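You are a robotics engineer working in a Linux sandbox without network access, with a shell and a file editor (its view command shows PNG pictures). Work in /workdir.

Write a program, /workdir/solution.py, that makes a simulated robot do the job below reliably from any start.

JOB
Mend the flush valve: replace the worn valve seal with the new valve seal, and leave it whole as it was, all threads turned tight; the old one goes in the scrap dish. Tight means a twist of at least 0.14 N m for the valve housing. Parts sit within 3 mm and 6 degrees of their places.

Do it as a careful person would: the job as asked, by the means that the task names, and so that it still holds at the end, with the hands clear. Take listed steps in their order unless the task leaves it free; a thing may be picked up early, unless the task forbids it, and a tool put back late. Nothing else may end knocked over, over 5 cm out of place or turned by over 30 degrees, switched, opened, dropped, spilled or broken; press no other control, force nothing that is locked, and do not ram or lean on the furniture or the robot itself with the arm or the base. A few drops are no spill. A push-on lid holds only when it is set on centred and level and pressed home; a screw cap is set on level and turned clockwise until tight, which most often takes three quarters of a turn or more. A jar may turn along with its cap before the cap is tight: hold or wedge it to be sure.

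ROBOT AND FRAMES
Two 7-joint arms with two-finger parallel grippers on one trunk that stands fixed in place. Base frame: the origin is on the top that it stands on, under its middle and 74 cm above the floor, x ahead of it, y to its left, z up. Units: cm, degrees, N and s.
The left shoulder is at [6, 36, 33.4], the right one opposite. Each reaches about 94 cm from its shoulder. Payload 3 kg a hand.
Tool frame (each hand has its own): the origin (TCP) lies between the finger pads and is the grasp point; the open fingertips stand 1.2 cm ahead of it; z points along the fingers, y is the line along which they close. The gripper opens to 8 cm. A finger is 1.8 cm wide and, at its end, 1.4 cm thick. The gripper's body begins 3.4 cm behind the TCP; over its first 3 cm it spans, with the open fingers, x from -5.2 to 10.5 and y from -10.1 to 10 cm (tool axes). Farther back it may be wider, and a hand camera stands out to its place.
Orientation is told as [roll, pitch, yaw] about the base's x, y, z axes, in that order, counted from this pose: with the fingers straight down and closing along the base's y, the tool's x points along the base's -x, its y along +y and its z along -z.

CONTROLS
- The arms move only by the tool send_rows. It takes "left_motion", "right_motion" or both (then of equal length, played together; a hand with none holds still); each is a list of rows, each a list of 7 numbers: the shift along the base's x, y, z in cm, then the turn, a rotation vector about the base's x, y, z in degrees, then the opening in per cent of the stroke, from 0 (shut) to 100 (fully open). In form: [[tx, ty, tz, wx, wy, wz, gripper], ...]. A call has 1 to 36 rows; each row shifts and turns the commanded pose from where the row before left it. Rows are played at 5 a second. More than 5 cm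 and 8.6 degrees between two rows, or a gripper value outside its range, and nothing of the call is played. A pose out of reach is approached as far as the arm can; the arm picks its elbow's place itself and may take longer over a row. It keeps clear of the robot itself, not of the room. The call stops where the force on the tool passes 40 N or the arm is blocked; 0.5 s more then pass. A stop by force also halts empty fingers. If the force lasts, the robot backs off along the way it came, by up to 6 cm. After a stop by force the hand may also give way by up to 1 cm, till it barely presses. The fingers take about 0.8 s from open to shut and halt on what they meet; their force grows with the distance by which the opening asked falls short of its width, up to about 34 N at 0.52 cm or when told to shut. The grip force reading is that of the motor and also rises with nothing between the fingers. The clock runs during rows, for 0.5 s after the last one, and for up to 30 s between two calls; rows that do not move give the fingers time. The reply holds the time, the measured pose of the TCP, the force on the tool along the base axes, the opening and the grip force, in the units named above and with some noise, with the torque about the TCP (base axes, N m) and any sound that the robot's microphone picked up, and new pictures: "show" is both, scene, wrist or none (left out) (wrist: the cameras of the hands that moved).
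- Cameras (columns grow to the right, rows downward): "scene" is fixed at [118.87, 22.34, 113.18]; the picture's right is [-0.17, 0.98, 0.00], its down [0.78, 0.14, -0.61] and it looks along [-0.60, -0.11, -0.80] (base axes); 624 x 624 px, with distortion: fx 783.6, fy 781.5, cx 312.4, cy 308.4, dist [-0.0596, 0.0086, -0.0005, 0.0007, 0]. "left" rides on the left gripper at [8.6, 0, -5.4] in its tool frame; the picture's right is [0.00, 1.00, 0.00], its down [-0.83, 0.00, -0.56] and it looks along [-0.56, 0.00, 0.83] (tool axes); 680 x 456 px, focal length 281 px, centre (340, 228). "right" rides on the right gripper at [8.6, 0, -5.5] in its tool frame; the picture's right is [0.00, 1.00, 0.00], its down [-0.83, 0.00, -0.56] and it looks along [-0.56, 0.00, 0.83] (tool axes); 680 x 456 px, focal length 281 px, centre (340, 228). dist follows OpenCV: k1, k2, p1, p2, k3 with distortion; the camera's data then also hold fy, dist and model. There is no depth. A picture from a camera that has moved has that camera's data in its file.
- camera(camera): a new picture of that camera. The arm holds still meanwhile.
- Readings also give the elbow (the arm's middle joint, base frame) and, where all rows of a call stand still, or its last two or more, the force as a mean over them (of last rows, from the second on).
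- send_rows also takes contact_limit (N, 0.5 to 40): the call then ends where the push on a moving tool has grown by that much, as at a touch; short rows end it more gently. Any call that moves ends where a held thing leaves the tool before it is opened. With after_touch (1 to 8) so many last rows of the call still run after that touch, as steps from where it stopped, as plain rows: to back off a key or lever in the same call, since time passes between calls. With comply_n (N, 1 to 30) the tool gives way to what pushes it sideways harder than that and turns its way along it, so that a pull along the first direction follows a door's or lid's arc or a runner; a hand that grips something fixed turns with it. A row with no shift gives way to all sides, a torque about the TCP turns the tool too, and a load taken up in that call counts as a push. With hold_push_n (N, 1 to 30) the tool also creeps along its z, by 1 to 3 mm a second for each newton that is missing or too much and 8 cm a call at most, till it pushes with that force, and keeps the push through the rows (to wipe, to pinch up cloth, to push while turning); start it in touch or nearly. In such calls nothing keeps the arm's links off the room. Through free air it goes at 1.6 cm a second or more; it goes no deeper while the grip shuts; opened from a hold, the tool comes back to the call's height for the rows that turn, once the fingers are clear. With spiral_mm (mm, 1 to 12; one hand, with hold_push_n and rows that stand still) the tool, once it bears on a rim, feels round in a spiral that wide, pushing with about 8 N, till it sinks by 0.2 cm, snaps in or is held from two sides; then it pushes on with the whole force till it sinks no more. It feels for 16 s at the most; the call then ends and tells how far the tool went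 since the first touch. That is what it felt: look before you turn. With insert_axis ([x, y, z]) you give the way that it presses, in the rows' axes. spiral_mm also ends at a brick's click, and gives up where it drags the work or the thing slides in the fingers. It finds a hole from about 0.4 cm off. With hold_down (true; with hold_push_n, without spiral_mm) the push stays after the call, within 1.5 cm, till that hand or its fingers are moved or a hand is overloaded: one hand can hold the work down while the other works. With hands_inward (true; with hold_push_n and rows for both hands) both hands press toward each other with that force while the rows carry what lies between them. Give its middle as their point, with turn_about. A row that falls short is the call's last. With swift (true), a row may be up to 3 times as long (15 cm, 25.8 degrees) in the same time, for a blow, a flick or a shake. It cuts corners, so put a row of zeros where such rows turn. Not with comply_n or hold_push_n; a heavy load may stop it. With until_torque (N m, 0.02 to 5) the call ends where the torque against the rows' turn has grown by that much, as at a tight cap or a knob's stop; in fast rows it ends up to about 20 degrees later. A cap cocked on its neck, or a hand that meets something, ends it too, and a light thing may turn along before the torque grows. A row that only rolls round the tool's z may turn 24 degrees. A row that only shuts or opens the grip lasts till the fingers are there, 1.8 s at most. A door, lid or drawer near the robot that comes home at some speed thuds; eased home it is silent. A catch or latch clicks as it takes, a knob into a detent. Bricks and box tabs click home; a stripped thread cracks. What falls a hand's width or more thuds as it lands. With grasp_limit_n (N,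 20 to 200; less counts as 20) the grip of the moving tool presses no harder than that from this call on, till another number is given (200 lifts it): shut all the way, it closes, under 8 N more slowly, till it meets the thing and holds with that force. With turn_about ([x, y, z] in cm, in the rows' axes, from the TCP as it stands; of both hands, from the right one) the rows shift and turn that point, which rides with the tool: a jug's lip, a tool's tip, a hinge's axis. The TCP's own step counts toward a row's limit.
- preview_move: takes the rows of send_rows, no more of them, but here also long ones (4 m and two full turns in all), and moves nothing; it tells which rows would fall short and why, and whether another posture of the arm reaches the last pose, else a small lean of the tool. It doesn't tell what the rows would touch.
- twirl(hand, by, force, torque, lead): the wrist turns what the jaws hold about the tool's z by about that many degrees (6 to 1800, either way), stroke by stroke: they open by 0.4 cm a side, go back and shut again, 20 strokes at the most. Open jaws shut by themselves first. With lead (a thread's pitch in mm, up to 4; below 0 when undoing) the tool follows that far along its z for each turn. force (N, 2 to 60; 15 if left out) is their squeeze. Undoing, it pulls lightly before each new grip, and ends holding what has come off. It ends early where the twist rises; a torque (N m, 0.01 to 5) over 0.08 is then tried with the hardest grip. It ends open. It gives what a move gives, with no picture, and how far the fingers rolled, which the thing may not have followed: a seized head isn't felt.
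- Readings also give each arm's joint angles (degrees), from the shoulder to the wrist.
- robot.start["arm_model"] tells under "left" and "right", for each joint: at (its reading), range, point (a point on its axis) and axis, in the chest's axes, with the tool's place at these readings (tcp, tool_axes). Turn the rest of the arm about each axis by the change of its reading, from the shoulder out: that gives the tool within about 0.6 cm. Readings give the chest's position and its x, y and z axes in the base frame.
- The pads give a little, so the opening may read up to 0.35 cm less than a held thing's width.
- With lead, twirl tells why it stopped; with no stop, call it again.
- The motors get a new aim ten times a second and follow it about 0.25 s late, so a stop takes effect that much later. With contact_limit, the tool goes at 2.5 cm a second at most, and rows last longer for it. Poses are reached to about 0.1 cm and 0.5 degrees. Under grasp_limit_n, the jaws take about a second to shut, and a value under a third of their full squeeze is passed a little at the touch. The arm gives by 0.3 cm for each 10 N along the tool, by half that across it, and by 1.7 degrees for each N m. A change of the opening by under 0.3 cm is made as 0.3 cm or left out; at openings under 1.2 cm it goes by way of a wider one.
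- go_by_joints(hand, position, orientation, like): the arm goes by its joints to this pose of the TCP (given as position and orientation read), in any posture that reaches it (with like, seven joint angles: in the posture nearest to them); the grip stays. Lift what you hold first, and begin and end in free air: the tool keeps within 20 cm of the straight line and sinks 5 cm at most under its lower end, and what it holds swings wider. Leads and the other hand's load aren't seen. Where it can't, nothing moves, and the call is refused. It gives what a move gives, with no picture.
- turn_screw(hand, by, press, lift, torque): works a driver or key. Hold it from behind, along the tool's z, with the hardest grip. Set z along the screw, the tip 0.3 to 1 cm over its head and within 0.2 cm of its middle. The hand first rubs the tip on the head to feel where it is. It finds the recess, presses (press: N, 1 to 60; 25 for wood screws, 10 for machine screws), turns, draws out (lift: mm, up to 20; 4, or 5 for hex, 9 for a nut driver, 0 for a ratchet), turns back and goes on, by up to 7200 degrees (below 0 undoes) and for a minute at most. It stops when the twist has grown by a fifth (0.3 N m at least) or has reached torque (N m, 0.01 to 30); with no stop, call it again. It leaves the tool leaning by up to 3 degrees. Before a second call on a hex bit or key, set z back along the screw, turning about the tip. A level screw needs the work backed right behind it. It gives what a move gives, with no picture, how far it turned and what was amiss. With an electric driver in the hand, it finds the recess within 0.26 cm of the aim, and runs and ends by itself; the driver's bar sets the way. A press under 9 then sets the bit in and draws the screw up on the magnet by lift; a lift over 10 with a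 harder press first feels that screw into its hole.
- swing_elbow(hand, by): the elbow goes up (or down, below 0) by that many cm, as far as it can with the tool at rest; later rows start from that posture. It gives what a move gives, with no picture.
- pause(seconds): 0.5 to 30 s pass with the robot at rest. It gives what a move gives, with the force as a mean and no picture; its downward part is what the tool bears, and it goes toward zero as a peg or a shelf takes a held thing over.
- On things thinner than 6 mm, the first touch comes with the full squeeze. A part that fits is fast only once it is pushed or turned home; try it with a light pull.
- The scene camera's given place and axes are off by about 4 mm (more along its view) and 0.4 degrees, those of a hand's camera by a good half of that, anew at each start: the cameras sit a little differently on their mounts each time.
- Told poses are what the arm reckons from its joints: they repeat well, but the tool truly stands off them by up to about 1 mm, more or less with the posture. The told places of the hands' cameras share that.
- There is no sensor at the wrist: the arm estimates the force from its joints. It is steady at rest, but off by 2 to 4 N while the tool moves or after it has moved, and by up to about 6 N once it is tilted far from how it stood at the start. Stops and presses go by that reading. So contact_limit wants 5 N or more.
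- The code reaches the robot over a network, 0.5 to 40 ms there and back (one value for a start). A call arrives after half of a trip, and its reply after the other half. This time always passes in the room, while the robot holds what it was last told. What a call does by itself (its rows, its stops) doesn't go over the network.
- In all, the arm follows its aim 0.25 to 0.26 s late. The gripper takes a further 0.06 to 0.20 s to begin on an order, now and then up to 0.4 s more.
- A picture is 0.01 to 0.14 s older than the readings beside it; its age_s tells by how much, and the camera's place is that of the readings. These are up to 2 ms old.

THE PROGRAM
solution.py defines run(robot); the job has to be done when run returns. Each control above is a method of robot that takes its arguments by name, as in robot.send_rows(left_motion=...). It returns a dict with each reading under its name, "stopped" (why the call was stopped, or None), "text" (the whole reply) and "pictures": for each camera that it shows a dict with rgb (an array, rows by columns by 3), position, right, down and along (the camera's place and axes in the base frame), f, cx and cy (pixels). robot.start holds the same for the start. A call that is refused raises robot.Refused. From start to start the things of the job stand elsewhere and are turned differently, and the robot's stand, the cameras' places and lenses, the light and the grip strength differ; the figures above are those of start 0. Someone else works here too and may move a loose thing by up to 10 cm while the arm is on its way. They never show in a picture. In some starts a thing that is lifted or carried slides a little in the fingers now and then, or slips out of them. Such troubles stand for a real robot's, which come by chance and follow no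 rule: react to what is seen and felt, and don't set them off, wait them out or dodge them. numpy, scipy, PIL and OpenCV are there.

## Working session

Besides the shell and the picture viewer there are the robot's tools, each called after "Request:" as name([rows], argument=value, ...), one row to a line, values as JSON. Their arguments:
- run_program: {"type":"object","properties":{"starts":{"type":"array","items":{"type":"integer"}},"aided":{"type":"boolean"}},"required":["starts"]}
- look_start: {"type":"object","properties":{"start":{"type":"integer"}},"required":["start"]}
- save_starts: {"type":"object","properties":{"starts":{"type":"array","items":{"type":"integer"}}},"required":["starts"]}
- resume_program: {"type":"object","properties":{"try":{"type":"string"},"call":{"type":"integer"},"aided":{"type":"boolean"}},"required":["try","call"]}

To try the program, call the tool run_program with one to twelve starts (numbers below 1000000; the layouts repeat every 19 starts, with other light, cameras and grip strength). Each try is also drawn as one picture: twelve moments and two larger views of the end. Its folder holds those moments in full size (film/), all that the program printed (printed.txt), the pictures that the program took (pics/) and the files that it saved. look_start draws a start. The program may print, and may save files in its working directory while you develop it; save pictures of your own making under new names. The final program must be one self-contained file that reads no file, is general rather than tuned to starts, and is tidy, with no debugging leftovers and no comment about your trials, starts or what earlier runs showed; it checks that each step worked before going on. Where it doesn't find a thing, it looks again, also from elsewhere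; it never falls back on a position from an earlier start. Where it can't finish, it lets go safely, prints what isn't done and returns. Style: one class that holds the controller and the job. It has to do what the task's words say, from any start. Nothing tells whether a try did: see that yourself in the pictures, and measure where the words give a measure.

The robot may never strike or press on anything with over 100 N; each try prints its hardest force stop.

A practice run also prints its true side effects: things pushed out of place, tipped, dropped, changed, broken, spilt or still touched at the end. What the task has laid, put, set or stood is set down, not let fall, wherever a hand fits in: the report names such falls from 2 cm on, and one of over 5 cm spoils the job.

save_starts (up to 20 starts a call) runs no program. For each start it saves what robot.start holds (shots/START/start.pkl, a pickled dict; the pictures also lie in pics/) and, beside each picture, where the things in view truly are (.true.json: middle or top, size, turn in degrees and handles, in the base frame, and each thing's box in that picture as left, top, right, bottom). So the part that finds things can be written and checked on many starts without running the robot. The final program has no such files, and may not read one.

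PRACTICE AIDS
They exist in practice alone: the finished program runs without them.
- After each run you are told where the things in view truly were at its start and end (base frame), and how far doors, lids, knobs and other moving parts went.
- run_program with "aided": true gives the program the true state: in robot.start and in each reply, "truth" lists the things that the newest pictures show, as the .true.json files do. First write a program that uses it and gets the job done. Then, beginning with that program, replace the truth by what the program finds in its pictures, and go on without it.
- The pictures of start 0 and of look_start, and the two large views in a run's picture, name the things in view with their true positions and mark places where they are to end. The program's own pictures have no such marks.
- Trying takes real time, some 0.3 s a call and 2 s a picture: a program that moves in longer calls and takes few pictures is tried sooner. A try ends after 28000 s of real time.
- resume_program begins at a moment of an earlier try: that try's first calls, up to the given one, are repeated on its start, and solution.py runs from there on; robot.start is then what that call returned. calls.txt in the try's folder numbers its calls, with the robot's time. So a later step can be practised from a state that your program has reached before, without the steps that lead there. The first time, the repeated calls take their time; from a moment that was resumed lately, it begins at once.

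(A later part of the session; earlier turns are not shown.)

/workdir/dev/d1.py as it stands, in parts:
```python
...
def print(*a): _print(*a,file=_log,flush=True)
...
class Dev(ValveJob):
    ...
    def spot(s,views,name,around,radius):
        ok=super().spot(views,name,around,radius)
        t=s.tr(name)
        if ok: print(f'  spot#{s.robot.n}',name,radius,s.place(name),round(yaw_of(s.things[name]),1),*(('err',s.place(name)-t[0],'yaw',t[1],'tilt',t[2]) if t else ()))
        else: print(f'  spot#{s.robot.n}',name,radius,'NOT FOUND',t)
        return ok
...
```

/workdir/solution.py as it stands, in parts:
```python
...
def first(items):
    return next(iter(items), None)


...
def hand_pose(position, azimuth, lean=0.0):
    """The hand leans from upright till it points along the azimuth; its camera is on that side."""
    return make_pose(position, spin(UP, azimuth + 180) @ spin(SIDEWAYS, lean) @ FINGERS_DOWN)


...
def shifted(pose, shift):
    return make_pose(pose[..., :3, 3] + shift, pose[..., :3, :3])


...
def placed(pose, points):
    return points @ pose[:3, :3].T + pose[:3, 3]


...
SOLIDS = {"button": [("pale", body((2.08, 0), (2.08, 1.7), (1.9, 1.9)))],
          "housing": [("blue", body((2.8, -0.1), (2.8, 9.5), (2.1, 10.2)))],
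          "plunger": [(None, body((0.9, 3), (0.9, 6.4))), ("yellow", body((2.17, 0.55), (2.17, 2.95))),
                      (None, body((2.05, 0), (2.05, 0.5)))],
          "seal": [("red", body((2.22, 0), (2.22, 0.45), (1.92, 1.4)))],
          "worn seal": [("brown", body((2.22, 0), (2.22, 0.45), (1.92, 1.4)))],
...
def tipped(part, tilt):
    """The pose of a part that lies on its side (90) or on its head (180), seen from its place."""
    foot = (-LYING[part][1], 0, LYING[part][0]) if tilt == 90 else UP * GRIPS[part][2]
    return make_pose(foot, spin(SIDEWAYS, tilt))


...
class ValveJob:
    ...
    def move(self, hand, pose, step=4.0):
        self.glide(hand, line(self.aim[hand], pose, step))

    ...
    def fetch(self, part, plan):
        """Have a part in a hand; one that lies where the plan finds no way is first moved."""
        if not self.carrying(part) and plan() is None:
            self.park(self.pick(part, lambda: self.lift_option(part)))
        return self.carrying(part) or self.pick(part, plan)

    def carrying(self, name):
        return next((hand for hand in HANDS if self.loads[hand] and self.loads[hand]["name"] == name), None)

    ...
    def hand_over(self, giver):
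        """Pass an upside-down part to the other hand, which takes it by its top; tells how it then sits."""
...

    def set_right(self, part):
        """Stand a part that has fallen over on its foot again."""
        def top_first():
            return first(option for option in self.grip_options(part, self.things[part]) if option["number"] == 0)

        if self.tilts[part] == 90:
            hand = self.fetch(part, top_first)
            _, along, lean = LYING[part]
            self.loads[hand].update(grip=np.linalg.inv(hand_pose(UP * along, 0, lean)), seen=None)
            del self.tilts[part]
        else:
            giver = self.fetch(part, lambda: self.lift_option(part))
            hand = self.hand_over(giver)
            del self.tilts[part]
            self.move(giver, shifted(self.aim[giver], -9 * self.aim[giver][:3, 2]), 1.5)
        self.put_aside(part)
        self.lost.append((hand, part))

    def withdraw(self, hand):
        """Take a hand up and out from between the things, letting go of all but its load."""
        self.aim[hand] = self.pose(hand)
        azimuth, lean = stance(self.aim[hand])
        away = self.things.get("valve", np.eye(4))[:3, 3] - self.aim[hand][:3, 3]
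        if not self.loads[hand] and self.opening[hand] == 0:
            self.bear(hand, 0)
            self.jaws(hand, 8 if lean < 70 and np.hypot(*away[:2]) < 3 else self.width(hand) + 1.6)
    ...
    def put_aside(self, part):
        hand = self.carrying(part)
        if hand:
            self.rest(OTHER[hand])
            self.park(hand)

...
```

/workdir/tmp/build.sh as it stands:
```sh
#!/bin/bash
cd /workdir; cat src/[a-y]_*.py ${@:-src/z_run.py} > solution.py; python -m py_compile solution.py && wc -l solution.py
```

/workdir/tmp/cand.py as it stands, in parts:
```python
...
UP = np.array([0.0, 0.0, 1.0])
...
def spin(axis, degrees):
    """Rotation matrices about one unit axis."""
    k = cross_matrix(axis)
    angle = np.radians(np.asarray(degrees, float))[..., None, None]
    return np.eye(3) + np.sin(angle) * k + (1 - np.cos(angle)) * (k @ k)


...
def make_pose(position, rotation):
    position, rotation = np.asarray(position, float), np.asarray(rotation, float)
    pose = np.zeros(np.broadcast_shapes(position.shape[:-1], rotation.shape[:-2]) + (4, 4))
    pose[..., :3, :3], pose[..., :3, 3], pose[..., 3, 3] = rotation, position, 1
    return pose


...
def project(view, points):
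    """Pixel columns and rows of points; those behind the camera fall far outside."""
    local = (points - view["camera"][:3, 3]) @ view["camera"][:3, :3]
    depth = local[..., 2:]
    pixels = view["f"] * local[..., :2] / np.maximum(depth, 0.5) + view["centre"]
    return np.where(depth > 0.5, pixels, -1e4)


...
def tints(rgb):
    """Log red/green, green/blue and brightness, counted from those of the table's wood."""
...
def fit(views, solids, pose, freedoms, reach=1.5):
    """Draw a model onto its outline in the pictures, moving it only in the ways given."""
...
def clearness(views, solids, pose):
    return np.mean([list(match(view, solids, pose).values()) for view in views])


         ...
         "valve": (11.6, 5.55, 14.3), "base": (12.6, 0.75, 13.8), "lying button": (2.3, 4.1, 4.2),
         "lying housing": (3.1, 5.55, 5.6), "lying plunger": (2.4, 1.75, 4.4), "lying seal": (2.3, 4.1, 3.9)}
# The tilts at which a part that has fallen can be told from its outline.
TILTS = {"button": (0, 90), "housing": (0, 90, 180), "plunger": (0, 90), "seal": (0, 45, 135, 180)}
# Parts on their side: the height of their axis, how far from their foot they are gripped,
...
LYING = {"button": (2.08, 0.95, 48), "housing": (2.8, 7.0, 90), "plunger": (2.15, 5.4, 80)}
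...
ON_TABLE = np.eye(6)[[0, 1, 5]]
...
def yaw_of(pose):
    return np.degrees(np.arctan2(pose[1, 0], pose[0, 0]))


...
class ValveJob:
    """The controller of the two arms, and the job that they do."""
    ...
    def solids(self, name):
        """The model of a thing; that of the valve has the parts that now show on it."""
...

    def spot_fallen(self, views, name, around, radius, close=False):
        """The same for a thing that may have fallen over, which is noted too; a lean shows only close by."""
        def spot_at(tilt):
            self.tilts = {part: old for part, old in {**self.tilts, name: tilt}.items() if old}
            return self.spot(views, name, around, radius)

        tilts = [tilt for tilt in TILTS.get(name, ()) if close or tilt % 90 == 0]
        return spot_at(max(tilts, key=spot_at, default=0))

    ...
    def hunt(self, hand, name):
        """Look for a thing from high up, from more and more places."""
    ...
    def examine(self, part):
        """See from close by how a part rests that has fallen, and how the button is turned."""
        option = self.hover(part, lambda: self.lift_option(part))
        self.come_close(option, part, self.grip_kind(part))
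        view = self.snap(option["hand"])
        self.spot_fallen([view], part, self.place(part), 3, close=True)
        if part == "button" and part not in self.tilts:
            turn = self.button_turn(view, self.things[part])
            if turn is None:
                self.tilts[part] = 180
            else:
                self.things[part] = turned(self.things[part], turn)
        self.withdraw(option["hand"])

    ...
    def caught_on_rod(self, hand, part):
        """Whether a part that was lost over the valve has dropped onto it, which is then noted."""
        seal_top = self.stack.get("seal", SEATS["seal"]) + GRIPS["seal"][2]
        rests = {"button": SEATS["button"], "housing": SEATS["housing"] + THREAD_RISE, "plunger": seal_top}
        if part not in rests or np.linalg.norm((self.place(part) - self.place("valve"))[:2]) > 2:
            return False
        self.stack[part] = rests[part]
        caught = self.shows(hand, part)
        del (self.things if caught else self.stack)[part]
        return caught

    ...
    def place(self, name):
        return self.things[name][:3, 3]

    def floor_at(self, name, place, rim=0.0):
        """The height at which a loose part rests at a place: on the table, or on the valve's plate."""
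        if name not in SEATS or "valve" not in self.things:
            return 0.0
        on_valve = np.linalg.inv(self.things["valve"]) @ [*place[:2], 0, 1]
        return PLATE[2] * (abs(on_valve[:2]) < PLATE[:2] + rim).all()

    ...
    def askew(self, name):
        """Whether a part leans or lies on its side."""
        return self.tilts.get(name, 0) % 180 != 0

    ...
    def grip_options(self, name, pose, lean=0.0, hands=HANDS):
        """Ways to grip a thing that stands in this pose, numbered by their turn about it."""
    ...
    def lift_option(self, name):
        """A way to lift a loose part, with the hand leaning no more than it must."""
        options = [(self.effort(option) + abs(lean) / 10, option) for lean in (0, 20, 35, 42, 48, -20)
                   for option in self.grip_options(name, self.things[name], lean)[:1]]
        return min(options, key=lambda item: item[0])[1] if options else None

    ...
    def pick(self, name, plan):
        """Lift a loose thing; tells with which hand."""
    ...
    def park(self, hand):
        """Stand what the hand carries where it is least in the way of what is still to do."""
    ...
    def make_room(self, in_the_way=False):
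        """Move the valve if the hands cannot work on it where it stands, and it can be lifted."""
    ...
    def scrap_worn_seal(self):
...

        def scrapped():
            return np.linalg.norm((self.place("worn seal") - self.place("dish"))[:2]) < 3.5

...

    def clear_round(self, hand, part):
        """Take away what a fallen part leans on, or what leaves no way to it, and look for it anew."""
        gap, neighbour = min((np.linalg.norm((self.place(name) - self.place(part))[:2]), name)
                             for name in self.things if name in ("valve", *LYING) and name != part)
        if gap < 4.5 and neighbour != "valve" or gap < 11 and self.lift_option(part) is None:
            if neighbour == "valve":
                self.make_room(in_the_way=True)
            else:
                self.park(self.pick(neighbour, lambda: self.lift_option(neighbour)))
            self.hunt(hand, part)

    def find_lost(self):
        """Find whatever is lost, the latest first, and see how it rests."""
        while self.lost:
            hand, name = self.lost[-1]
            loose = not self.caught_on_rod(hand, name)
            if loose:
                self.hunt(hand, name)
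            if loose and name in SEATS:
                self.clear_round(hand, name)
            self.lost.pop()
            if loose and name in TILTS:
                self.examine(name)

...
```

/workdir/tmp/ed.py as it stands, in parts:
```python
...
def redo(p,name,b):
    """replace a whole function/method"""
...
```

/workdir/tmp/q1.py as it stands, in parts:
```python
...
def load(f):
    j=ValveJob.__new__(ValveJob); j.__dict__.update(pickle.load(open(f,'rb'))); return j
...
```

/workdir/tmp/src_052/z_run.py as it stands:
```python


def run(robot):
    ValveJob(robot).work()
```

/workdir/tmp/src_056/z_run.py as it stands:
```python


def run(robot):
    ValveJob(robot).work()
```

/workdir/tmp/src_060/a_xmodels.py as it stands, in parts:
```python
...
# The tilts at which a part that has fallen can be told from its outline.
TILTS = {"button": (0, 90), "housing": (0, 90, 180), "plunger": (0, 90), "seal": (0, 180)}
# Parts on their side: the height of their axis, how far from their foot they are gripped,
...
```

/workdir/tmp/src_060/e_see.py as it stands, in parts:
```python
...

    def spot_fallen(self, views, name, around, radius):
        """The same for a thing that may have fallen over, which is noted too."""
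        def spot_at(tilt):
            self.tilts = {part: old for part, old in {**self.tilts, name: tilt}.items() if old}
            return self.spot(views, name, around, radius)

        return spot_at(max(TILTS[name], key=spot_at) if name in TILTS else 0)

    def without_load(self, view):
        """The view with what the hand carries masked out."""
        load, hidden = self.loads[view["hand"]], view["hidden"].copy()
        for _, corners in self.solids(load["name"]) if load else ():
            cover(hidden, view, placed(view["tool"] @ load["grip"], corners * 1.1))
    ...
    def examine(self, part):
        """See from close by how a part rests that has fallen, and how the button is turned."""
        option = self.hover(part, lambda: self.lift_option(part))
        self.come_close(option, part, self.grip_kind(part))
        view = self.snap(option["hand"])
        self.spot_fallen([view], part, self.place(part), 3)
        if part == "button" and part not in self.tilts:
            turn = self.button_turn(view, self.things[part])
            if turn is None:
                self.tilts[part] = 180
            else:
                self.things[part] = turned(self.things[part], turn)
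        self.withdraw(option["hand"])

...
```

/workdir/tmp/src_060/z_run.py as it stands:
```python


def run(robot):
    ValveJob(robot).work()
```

```bash
cd /workdir && python3 - <<'E'
import sys; sys.path.insert(0,'tmp'); from ed import *
redo('e_see','spot_fallen','''
    def spot_fallen(self, views, name, around, radius):
        """The same for a thing that may have fallen over, which is noted too."""
        def spot_at(tilt):
            self.tilts = {part: old for part, old in {**self.tilts, name: tilt}.items() if old}
            return self.spot(views, name, around, radius)

        score = spot_at(max(TILTS[name], key=spot_at) if name in TILTS else 0)
        if name == "seal" and self.gap(name, "valve") < 4.9:  # it cannot lie flat so near the valve's seat
            return spot_at(max((45, 135), key=spot_at))
        return score
''')
rep('e_see','self.spot_fallen([view], part, self.place(part), 3, close=True)','self.spot_fallen([view], part, self.place(part), 3)')
rep('a_xmodels','"seal": (0, 45, 135, 180)}','"seal": (0, 180)}')
rep('f_plan','''    def floor_at(self''','''    def gap(self, name, other):
        """How far apart two things stand, middle to middle."""
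        return np.linalg.norm((self.place(name) - self.place(other))[:2])

    def floor_at(self''')
rep('f_plan','(0, 20, 35, 42, 48, -20)','(0, 20, 35, 42, 48, 55, -20)')
rep('e_see','np.linalg.norm((self.place(part) - self.place("valve"))[:2]) > 2','self.gap(part, "valve") > 2')
rep('h_job','''        def scrapped():
            return np.linalg.norm((self.place("worn seal") - self.place("dish"))[:2]) < 3.5''','''        def scrapped():
            return self.gap("worn seal", "dish") < 3.5''')
redo('i_run','clear_round','''
    def clear_round(self, hand, part):
        """Take away what a fallen part leans on, or what leaves no way to it, and look for it anew."""
        for _ in range(3):
            gap, neighbour = min((self.gap(name, part), name) for name in ("valve", *LYING)
                                 if name in self.things and name != part)
            if neighbour != "valve" and (gap < 4.5 or gap < 11 and self.lift_option(part) is None):
                self.park(self.pick(neighbour, lambda: self.lift_option(neighbour)))
            elif gap < 11 and self.lift_option(part) is None:
                self.make_room(in_the_way=True)
            else:
                return
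            self.hunt(hand, part)
''')
E
awk 'length>120' src/*.py; tmp/build.sh dev/d1.py dev/p6.py
```

```text
2070 solution.py
```

Request:
resume_program(try="058_start111", call=239, aided=true)

```text
start 111: the program ran to its end; ended at 420 s after 32 calls; force stops 0; side effects: none; picture: runs/066_start111/film.png
truly, at the start (base frame, cm): valve base middle [49.8, -15.3, 6.9], turned 46.0 degrees; new valve seal middle [39.6, -35.1, 1.1], turned 62.0 degrees; valve housing middle [49.8, -15.3, 7.3], turned 46.0 degrees; flush button middle [49.8, -15.3, 13.4], turned 46.0 degrees; scrap dish top [46.8, 24.8, 0.4], turned -105.0 degrees; scrap dish middle [46.8, 24.8, 1.1], turned 75.0 degrees; spares tray middle [39.6, -35.1, 0.6], turned 62.0 degrees
truly, at the end (base frame, cm): valve base middle [50.1, -15.5, 6.9], turned 63.0 degrees; new valve seal middle [51.7, -11.7, 3.0], turned 132.0 degrees; valve plunger middle [51.0, 1.4, 3.2], turned 59.0 degrees; valve float middle [51.0, 1.4, 1.8], turned 59.0 degrees; valve housing middle [62.9, 13.3, 5.1], turned 179.0 degrees; flush button middle [63.0, -0.3, 1.0], turned 60.0 degrees; worn valve seal middle [47.4, 25.2, 1.1], turned 24.0 degrees; scrap dish top [47.1, 24.7, 0.4], turned -105.0 degrees; spares tray middle [39.6, -35.1, 0.6], turned 62.0 degrees; valve leaflet middle [22.7, 5.3, 13.3], turned 97.0 degrees; scrap dish middle [47.1, 24.7, 1.1], turned 75.0 degrees
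ops 4
brought True 405.1
dropped (3.7, 0.6) [3.94 0.74 0.7 ] 35
recover False {'seal': 45} [ 51.73 -11.82   1.1 ] (array([ 51.7, -11.7,   0.7]), 132.0, 35)
brought False 420.4
brought False 420.4
fit False (array([ 51.7, -11.7,   0.7]), 132.0, 35) (array([ 50.1, -15.5,   0. ]), 63.0, 0)
```

```bash
cd /workdir && cp tmp/final_060.py solution.py; sed -n '/STEP dropped/,$p' runs/066_start111/log.txt | cut -c1-190 | head -40
```

```text
STEP dropped (3.7, 0.6) [3.94 0.74 0.7 ] 35
   .261 410s r 11  p[51.75, -11.78, 18.98] o[-0.7, 47.8, 59.6] f[0.8, 0.1, -1.4] tz-0.06 w6.36 
   .262 412s r 7  p[51.86, -11.68, 34.02] o[0.3, 33.9, 45.0] f[2.4, -1.0, -1.1] tz-0.08 w6.36 
  spot#264 seal 23 [ 51.66 -11.8    1.1 ] 0.0 err [-0.04 -0.1   0.4 ] yaw 132.0 tilt 35
  spot#264 seal 23 [ 51.59 -11.87   1.1 ] 0.0 err [-0.11 -0.17  0.4 ] yaw 132.0 tilt 35
  spot#264 seal 23 [ 51.59 -11.87   1.1 ] 0.0 err [-0.11 -0.17  0.4 ] yaw 132.0 tilt 35
  spot#264 seal 23 [ 51.71 -11.64   1.1 ] -121.3 err [0.01 0.06 0.4 ] yaw 132.0 tilt 35
  spot#264 seal 23 [ 51.39 -12.24   1.1 ] 63.9 err [-0.31 -0.54  0.4 ] yaw 132.0 tilt 35
  spot#264 seal 23 [ 51.39 -12.24   1.1 ] 63.9 err [-0.31 -0.54  0.4 ] yaw 132.0 tilt 35
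   .265 415s r 8  p[51.53, -12.07, 15.38] o[0.1, 55.0, 63.9] f[1.9, -0.6, -0.7] tz-0.16 w6.36 
  spot#267 seal 2 [ 51.43 -12.23   1.1 ] 54.6 err [-0.27 -0.53  0.4 ] yaw 132.0 tilt 35
   .268 416s r 2  p[51.51, -12.07, 15.38] o[0.1, 55.0, 63.9] f[1.9, -0.6, -0.8] tz-0.16 w6.36 
   .269 418s r 5  p[51.48, -12.05, 8.04] o[0.1, 55.0, 63.9] f[-0.1, -0.3, 0.8] tz-0.04 w6.36 
  spot#270 seal 3 NOT FOUND (array([ 51.7, -11.7,   0.7]), 132.0, 35)
  spot#270 seal 3 [ 51.63 -11.96   1.1 ] 54.6 err [-0.07 -0.26  0.4 ] yaw 132.0 tilt 35
  spot#270 seal 3 [ 51.63 -11.96   1.1 ] 54.6 err [-0.07 -0.26  0.4 ] yaw 132.0 tilt 35
  spot#270 seal 3 [ 51.73 -11.82   1.1 ] -127.0 err [ 0.03 -0.12  0.4 ] yaw 132.0 tilt 35
  spot#270 seal 3 [ 51.4  -12.26   1.1 ] 50.2 err [-0.3  -0.56  0.4 ] yaw 132.0 tilt 35
  spot#270 seal 3 [ 51.73 -11.82   1.1 ] -127.0 err [ 0.03 -0.12  0.4 ] yaw 132.0 tilt 35
   .271 420s r 9  p[51.46, -11.97, 18.98] o[0.1, 55.0, 63.9] f[1.5, -0.8, -1.8] tz-0.2 w6.36 
Setback: no hand gets to work at the seal
Setback: no hand gets to work at the seal
Setback: no hand gets to work at the seal
STEP get
Setback: no hand gets to work at the seal
Setback: no hand gets to work at the seal
Setback: no hand gets to work at the seal
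Setback: no hand gets to work at the seal
STEP get
Setback: no hand gets to work at the seal
Setback: no hand gets to work at the seal
Setback: no hand gets to work at the seal
Setback: no hand gets to work at the seal
Setback: no hand gets to work at the seal
Setback: no hand gets to work at the seal
Setback: no hand gets to work at the seal
Setback: no hand gets to work at the seal
```

```bash
cd /workdir && tmp/build.sh >/dev/null; cp solution.py tmp/cand.py; cp tmp/final_060.py solution.py
cat > tmp/lean3.py <<'E'
import sys,glob,pickle,time; sys.path.insert(0,'tmp')
from cand import *
np.set_printoptions(precision=2,suppress=True)
ims=[]
for n in (264,267,270):
    v=pickle.load(open(f'runs/066_start111/v{n:03d}.pkl','rb')); v['tint']=tints(v['rgb']); t=v['truth']['new valve seal']
    j=ValveJob.__new__(ValveJob); j.stack=v['stack']; 
    for tilt in (25,35,45,135,145,155):
      for yaw in (65,-115):
        j.tilts={'seal':tilt}; S=j.solids('seal')
        p=fit([v],S,make_pose((51.7,-11.7,1.1),spin(UP,yaw)),ON_TABLE); print(n,tilt,yaw,p[:3,3],round(yaw_of(p)),round(clearness([v],S,p),2))
    c=project(v,np.array(t['centre'])).astype(int); r=int(281*6/np.linalg.norm(v['camera'][:3,3]-t['centre']))
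    ims.append(cv2.resize(cv2.getRectSubPix(v['rgb'],(2*r,2*r),(float(c[0]),float(c[1]))),(400,400)))
cv2.imwrite('tmp/lean.png',np.hstack(ims)[...,::-1])
j=ValveJob.__new__(ValveJob); j.__dict__.update(pickle.load(open(sorted(glob.glob('runs/066_start111/full_r*'))[-1],'rb'))); j.shunned=[]
print(j.tilts,j.things['seal'])
for yaw in (-127,-115,-105,55,65):
    j.things['seal']=make_pose(j.place('seal'),spin(UP,yaw))
    print(yaw,[(lean,round(o['margin'],2)) for lean in (20,35,42,48,55,62) for o in j.grip_options('seal',j.things['seal'],lean)[:1]])
E
python3 tmp/lean3.py
```

```text
264 25 65 [ 51.55 -11.99   1.1 ] 72 0.95
264 25 -115 [ 51.63 -11.77   1.1 ] -110 0.95
264 35 65 [ 51.5 -12.1   1.1] 71 0.95
264 35 -115 [ 51.64 -11.69   1.1 ] -110 0.95
264 45 65 [ 51.44 -12.23   1.1 ] 70 0.94
264 45 -115 [ 51.69 -11.63   1.1 ] -116 0.95
264 135 65 [ 51.39 -12.24   1.1 ] 64 0.95
264 135 -115 [ 51.65 -11.58   1.1 ] -107 0.93
264 145 65 [ 51.45 -12.12   1.1 ] 64 0.95
264 145 -115 [ 51.67 -11.62   1.1 ] -111 0.95
264 155 65 [ 51.51 -12.01   1.1 ] 64 0.95
264 155 -115 [ 51.64 -11.73   1.1 ] -114 0.95
267 25 65 [ 51.57 -12.07   1.1 ] 70 0.88
267 25 -115 [ 51.66 -11.84   1.1 ] -113 0.86
267 35 65 [ 51.54 -12.16   1.1 ] 71 0.87
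267 35 -115 [ 51.73 -11.8    1.1 ] -124 0.87
267 45 65 [ 51.5  -12.16   1.1 ] 60 0.75
267 45 -115 [ 51.75 -11.79   1.1 ] -127 0.8
267 135 65 [ 51.47 -12.25   1.1 ] 65 0.7
267 135 -115 [ 51.75 -11.72   1.1 ] -119 0.67
267 145 65 [ 51.48 -12.23   1.1 ] 64 0.87
267 145 -115 [ 51.82 -11.77   1.1 ] -134 0.85
267 155 65 [ 51.53 -12.11   1.1 ] 63 0.88
267 155 -115 [ 51.72 -11.83   1.1 ] -128 0.87
270 25 65 [ 51.61 -12.08   1.1 ] 74 0.82
270 25 -115 [ 51.67 -11.84   1.1 ] -112 0.75
270 35 65 [ 51.55 -12.15   1.1 ] 72 0.88
270 35 -115 [ 51.71 -11.82   1.1 ] -118 0.84
270 45 65 [ 51.48 -12.3    1.1 ] 69 0.7
270 45 -115 [ 51.69 -11.82   1.1 ] -118 0.73
270 135 65 [ 51.46 -12.29   1.1 ] 67 0.66
270 135 -115 [ 51.75 -11.7    1.1 ] -120 0.63
270 145 65 [ 51.46 -12.25   1.1 ] 60 0.86
270 145 -115 [ 51.78 -11.76   1.1 ] -127 0.7
270 155 65 [ 51.53 -12.16   1.1 ] 66 0.9
270 155 -115 [ 51.71 -11.81   1.1 ] -119 0.86
{'seal': 45} [[ -0.6    0.8    0.    51.73]
 [ -0.8   -0.6    0.   -11.82]
 [  0.     0.     1.     1.1 ]
 [  0.     0.     0.     1.  ]]
-127 []
-115 []
-105 []
55 []
65 []
```

View /workdir/tmp/lean.png

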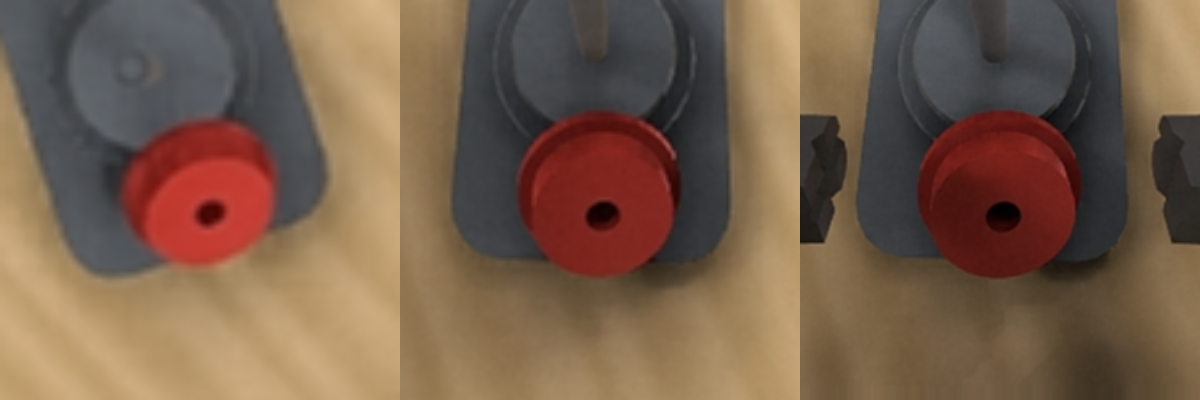

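```bash
cd /workdir && python3 - <<'E'
import sys; sys.path.insert(0,'tmp'); from ed import *
rep('i_run','def clear_round(self, hand, part):','def clear_round(self, part):')
rep('i_run','''                return
            self.hunt(hand, part)''','''                return
            self.hunt("left" if self.place(part)[1] > 0 else "right", part)''')
rep('i_run','self.clear_round(hand, name)','self.clear_round(name)')
redo('g_hand','set_right','''
    def set_right(self, part):
        """Stand a part that has fallen over on its foot again."""
        def top_first():
            return first(option for option in self.grip_options(part, self.things[part]) if option["number"] == 0)

        if self.tilts[part] == 90:
            hand = self.fetch(part, top_first)
            _, along, lean = LYING[part]
            self.loads[hand].update(grip=np.linalg.inv(hand_pose(UP * along, 0, lean)), seen=None)
            del self.tilts[part]
        elif self.askew(part):  # on the bare table it will settle flat
            if not self.carrying(part):
                self.clear_round(part)
            hand = self.fetch(part, lambda: self.lift_option(part))
            self.loads[hand]["seen"] = None
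            self.tilts.pop(part, None)
        else:
            giver = self.fetch(part, lambda: self.lift_option(part))
            hand = self.hand_over(giver)
            del self.tilts[part]
            self.move(giver, shifted(self.aim[giver], -9 * self.aim[giver][:3, 2]), 1.5)
        self.put_aside(part)
        self.lost.append((hand, part))
''')
rep('e_see','max((45, 135), key=spot_at)','max((40, 140), key=spot_at)')
rep('a_xmodels','"lying seal": (2.3, 4.1, 3.9)','"lying seal": (2.2, 4.1, 3.7)')
E
awk 'length>120' src/*.py; tmp/build.sh dev/d1.py dev/p6.py; python3 - <<'E'
from solution import *
for p,t in (("seal",40),("seal",140)):
    P=tipped(p,t); c=placed(P,SOLIDS[p][0][1]); print(p,t,P[:3,3].round(2),((c.min(0)+c.max(0))/2).round(2),c[:,2].max().round(2))
E
```

```text
2072 solution.py
```

Request:
resume_program(try="058_start111", call=239, aided=true)

```text
start 111: the program ran to its end; ended at 658 s after 215 calls; force stops 0; side effects: none; picture: runs/067_start111/film.png
truly, at the start (base frame, cm): valve base middle [49.8, -15.3, 6.9], turned 46.0 degrees; new valve seal middle [39.6, -35.1, 1.1], turned 62.0 degrees; valve housing middle [49.8, -15.3, 7.3], turned 46.0 degrees; flush button middle [49.8, -15.3, 13.4], turned 46.0 degrees; scrap dish top [46.8, 24.8, 0.4], turned -105.0 degrees; scrap dish middle [46.8, 24.8, 1.1], turned 75.0 degrees; spares tray middle [39.6, -35.1, 0.6], turned 62.0 degrees
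truly, at the end (base frame, cm): valve base middle [49.5, -14.9, 6.9], turned 42.0 degrees; new valve seal middle [49.6, -14.9, 10.1], turned 18.0 degrees; valve plunger middle [51.0, 1.4, 3.2], turned 59.0 degrees; valve float middle [51.0, 1.4, 1.8], turned 59.0 degrees; valve housing middle [62.9, 13.3, 5.1], turned 179.0 degrees; flush button middle [63.0, -0.3, 1.0], turned 60.0 degrees; worn valve seal middle [47.4, 25.2, 1.1], turned 24.0 degrees; scrap dish top [47.1, 24.7, 0.4], turned -105.0 degrees; spares tray middle [39.6, -35.3, 0.6], turned 63.0 degrees; valve leaflet middle [22.7, 5.3, 13.3], turned 97.0 degrees; scrap dish middle [47.1, 24.7, 1.1], turned 75.0 degrees
ops 4
brought True 410.8
dropped (3.7, 0.6) [5.02 0.78 0.6 ] 20
recover True {} [ 53.05 -11.25   1.1 ] (array([ 53.1, -11.3,   0.6]), 117.0, 20)
ops 4
brought True 510.1
dropped (-3.5, -1.4) [-3.43 -1.5   0.6 ] 43
recover True {} [ 63.01 -28.02   0.  ] (array([ 63.1, -28.1,   0. ]), -36.0, 0)
ops 0
brought True 593.1
fit True (array([ 49.6, -14.9,   9.4]), 18.0, 0) (array([ 49.5, -14.9,   0. ]), 42.0, 0)
```

```bash
cd /workdir && cp tmp/final_060.py solution.py; grep -v '^   \.' runs/067_start111/log.txt | cut -c1-150 | grep -v "spot#.* seal 23" | head -90
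```

```text
resume (np.float64(0.010000000000002274), '/workdir/runs/058_start111/state_6.pkl')
STEP get
  spot#244 seal 2 [ 39.49 -35.1    0.4 ] 0.0 err [-0.11 -0.    0.  ] yaw 62.0 tilt 0
  spot#247 seal 2 [ 39.46 -35.1    0.4 ] 0.0 err [-0.14 -0.    0.  ] yaw 62.0 tilt 0
  learn#252 seal [ 38.98 -35.15   0.4 ] up [-0.  0.] err [-0.12  0.05 -0.  ] yaw 0 72.0 tilt 0
  learn#257 seal [ 38.87 -35.19   0.4 ] up [ 0. -0.] err [-0.13  0.01  0.  ] yaw 0 72.0 tilt 0
Setback: the right hand has lost the seal
STEP dropped (3.7, 0.6) [5.02 0.78 0.6 ] 20
  spot#272 valve 2 [ 50.1  -15.39   0.  ] 62.7 err [-0.    0.11  0.  ] yaw 63.0 tilt 0
  spot#275 valve 2 [ 50.1  -15.38   0.  ] 62.7 err [0.   0.12 0.  ] yaw 63.0 tilt 0
  check#283 valve [ 58.36 -25.49  12.05] up [0.01 0.  ] err [-0.04  0.01  0.05] yaw 15 15.0 tilt 0
  spot#289 valve 2 [ 58.56 -25.46   0.  ] 15.4 err [0.06 0.14 0.  ] yaw 15.0 tilt 0
  spot#295 valve 2 [ 58.52 -25.48   0.  ] 15.5 err [0.02 0.12 0.  ] yaw 15.0 tilt 0
  spot#298 valve 2 [ 58.52 -25.46   0.  ] 15.5 err [0.02 0.14 0.  ] yaw 15.0 tilt 0
  check#306 valve [ 49.44 -15.11  12.  ] up [-0.    0.01] err [-0.06 -0.01 -0.  ] yaw 45 45.0 tilt 0
  spot#312 valve 2 [ 49.56 -15.01   0.  ] 45.1 err [-0.04  0.09  0.  ] yaw 45.0 tilt 0
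  spot#318 seal 2 [ 52.97 -11.5    1.1 ] 150.9 err [-0.13 -0.2   0.5 ] yaw 117.0 tilt 20
  spot#321 seal 3 [ 53.05 -11.25   1.1 ] 150.9 err [-0.05  0.05  0.5 ] yaw 117.0 tilt 20
  spot#321 seal 3 [ 53.03 -11.51   1.1 ] 150.9 err [-0.07 -0.21  0.5 ] yaw 117.0 tilt 20
  spot#321 seal 3 [ 53.05 -11.25   1.1 ] 150.9 err [-0.05  0.05  0.5 ] yaw 117.0 tilt 20
STEP get
  spot#325 seal 2 [ 53.02 -11.4    1.1 ] 150.9 err [-0.08 -0.1   0.5 ] yaw 117.0 tilt 20
  spot#328 seal 2 [ 53.09 -11.29   1.1 ] 150.9 err [-0.01  0.01  0.5 ] yaw 117.0 tilt 20
  learn#333 seal [ 53.26 -11.1    1.1 ] up [ 0. -0.] err [-0.04  0.3   0.1 ] yaw 151 109.0 tilt 29
Setback: the right hand has lost the seal
STEP dropped (-3.5, -1.4) [-3.43 -1.5   0.6 ] 43
  spot#348 seal 2 [ 48.31 -17.69   1.1 ] -110.2 err [0.11 0.81 0.5 ] yaw -46.0 tilt 43
  spot#351 seal 3 [ 47.97 -18.01   1.1 ] -110.2 err [-0.23  0.49  0.5 ] yaw -46.0 tilt 43
  spot#351 seal 3 [ 48.21 -18.04   1.1 ] -110.2 err [0.01 0.46 0.5 ] yaw -46.0 tilt 43
  spot#351 seal 3 [ 48.21 -18.04   1.1 ] -110.2 err [0.01 0.46 0.5 ] yaw -46.0 tilt 43
  spot#351 seal 3 [ 48.28 -17.82   1.1 ] -107.7 err [0.08 0.68 0.5 ] yaw -46.0 tilt 43
  spot#351 seal 3 [ 48.34 -17.63   1.1 ] -109.7 err [0.14 0.87 0.5 ] yaw -46.0 tilt 43
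  spot#351 seal 3 [ 48.28 -17.82   1.1 ] -107.7 err [0.08 0.68 0.5 ] yaw -46.0 tilt 43
  spot#355 seal 2 [ 48.3  -17.79   1.1 ] -108.8 err [0.1  0.71 0.5 ] yaw -46.0 tilt 43
  spot#358 seal 2 [ 48.29 -17.8    1.1 ] -107.2 err [0.09 0.7  0.5 ] yaw -46.0 tilt 43
  learn#363 seal [ 48.21 -17.84   1.1 ] up [ 0. -0.] err [0.11 0.66 0.5 ] yaw -107 -45.0 tilt 42
  check#367 seal [ 63.09 -28.48  11.93] up [ 0. -0.] err [-0.11  0.72  0.73] yaw -90 -26.0 tilt 48
  spot#373 seal 2 [ 62.99 -27.85   0.  ] -89.9 err [-0.11  0.25  0.  ] yaw -36.0 tilt 0
  spot#379 seal 2 [ 62.7  -28.05   0.  ] -89.9 err [-0.4   0.05  0.  ] yaw -36.0 tilt 0
  spot#382 seal 3 [ 63.01 -28.02   0.  ] -89.9 err [-0.09  0.08  0.  ] yaw -36.0 tilt 0
  spot#382 seal 3 [ 62.68 -28.09   0.  ] -89.9 err [-0.42  0.01  0.  ] yaw -36.0 tilt 0
  spot#382 seal 3 [ 63.01 -28.02   0.  ] -89.9 err [-0.09  0.08  0.  ] yaw -36.0 tilt 0
STEP get
  spot#386 seal 2 [ 62.95 -27.92   0.  ] -89.9 err [-0.15  0.18  0.  ] yaw -36.0 tilt 0
  spot#389 seal 2 [ 62.97 -27.92   0.  ] -89.9 err [-0.13  0.18  0.  ] yaw -36.0 tilt 0
  learn#394 seal [ 63.  -27.9  -0. ] up [ 0. -0.] err [-0.1  0.1 -0. ] yaw -90 -36.0 tilt 1
  check#398 seal [ 63.01 -28.5   11.91] up [0. 0.] err [-0.09  0.1  -0.09] yaw -90 -36.0 tilt 0
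  spot#404 seal 2 [ 63.1  -28.54   0.  ] -89.9 err [-0.1   0.16  0.  ] yaw -36.0 tilt 0
  spot#407 seal 2 [ 63.16 -28.61   0.  ] -89.9 err [-0.04  0.09  0.  ] yaw -36.0 tilt 0
  spot#410 seal 2 [ 63.11 -28.67   0.  ] -89.9 err [-0.09  0.03  0.  ] yaw -36.0 tilt 0
  learn#415 seal [ 63.25 -28.59   0.  ] up [ 0. -0.] err [-0.15  0.01  0.  ] yaw -90 -42.0 tilt 0
  check#419 seal [ 49.66 -14.96  18.03] up [ 0. -0.] err [ 0.06 -0.06  0.03] yaw -30 18.0 tilt 0
  spot#419 valve 2 [ 49.46 -14.95   0.  ] 42.5 err [-0.04  0.05  0.  ] yaw 42.0 tilt 0
  check#426 seal [ 48.61 -14.88  14.75] up [-0.01  0.  ] err [ 0.01 -0.08  0.05] yaw -30 18.0 tilt 1
  spot#426 valve 2 [ 49.47 -14.93   0.  ] 42.5 err [-0.03  0.07  0.  ] yaw 42.0 tilt 0
  check#441 seal [ 49.4  -15.21  12.89] up [-0. -0.] err [-0.1  -0.31  0.19] yaw -30 18.0 tilt 0
  spot#441 valve 2 [ 49.38 -14.83   0.  ] 42.3 err [-0.02  0.17  0.  ] yaw 42.0 tilt 0
  spot#444 valve 2 [ 49.49 -14.92   0.  ] 41.5 err [0.09 0.08 0.  ] yaw 42.0 tilt 0
  spot#448 valve 2 [ 49.45 -14.88   0.  ] 42.0 err [0.05 0.12 0.  ] yaw 42.0 tilt 0
```

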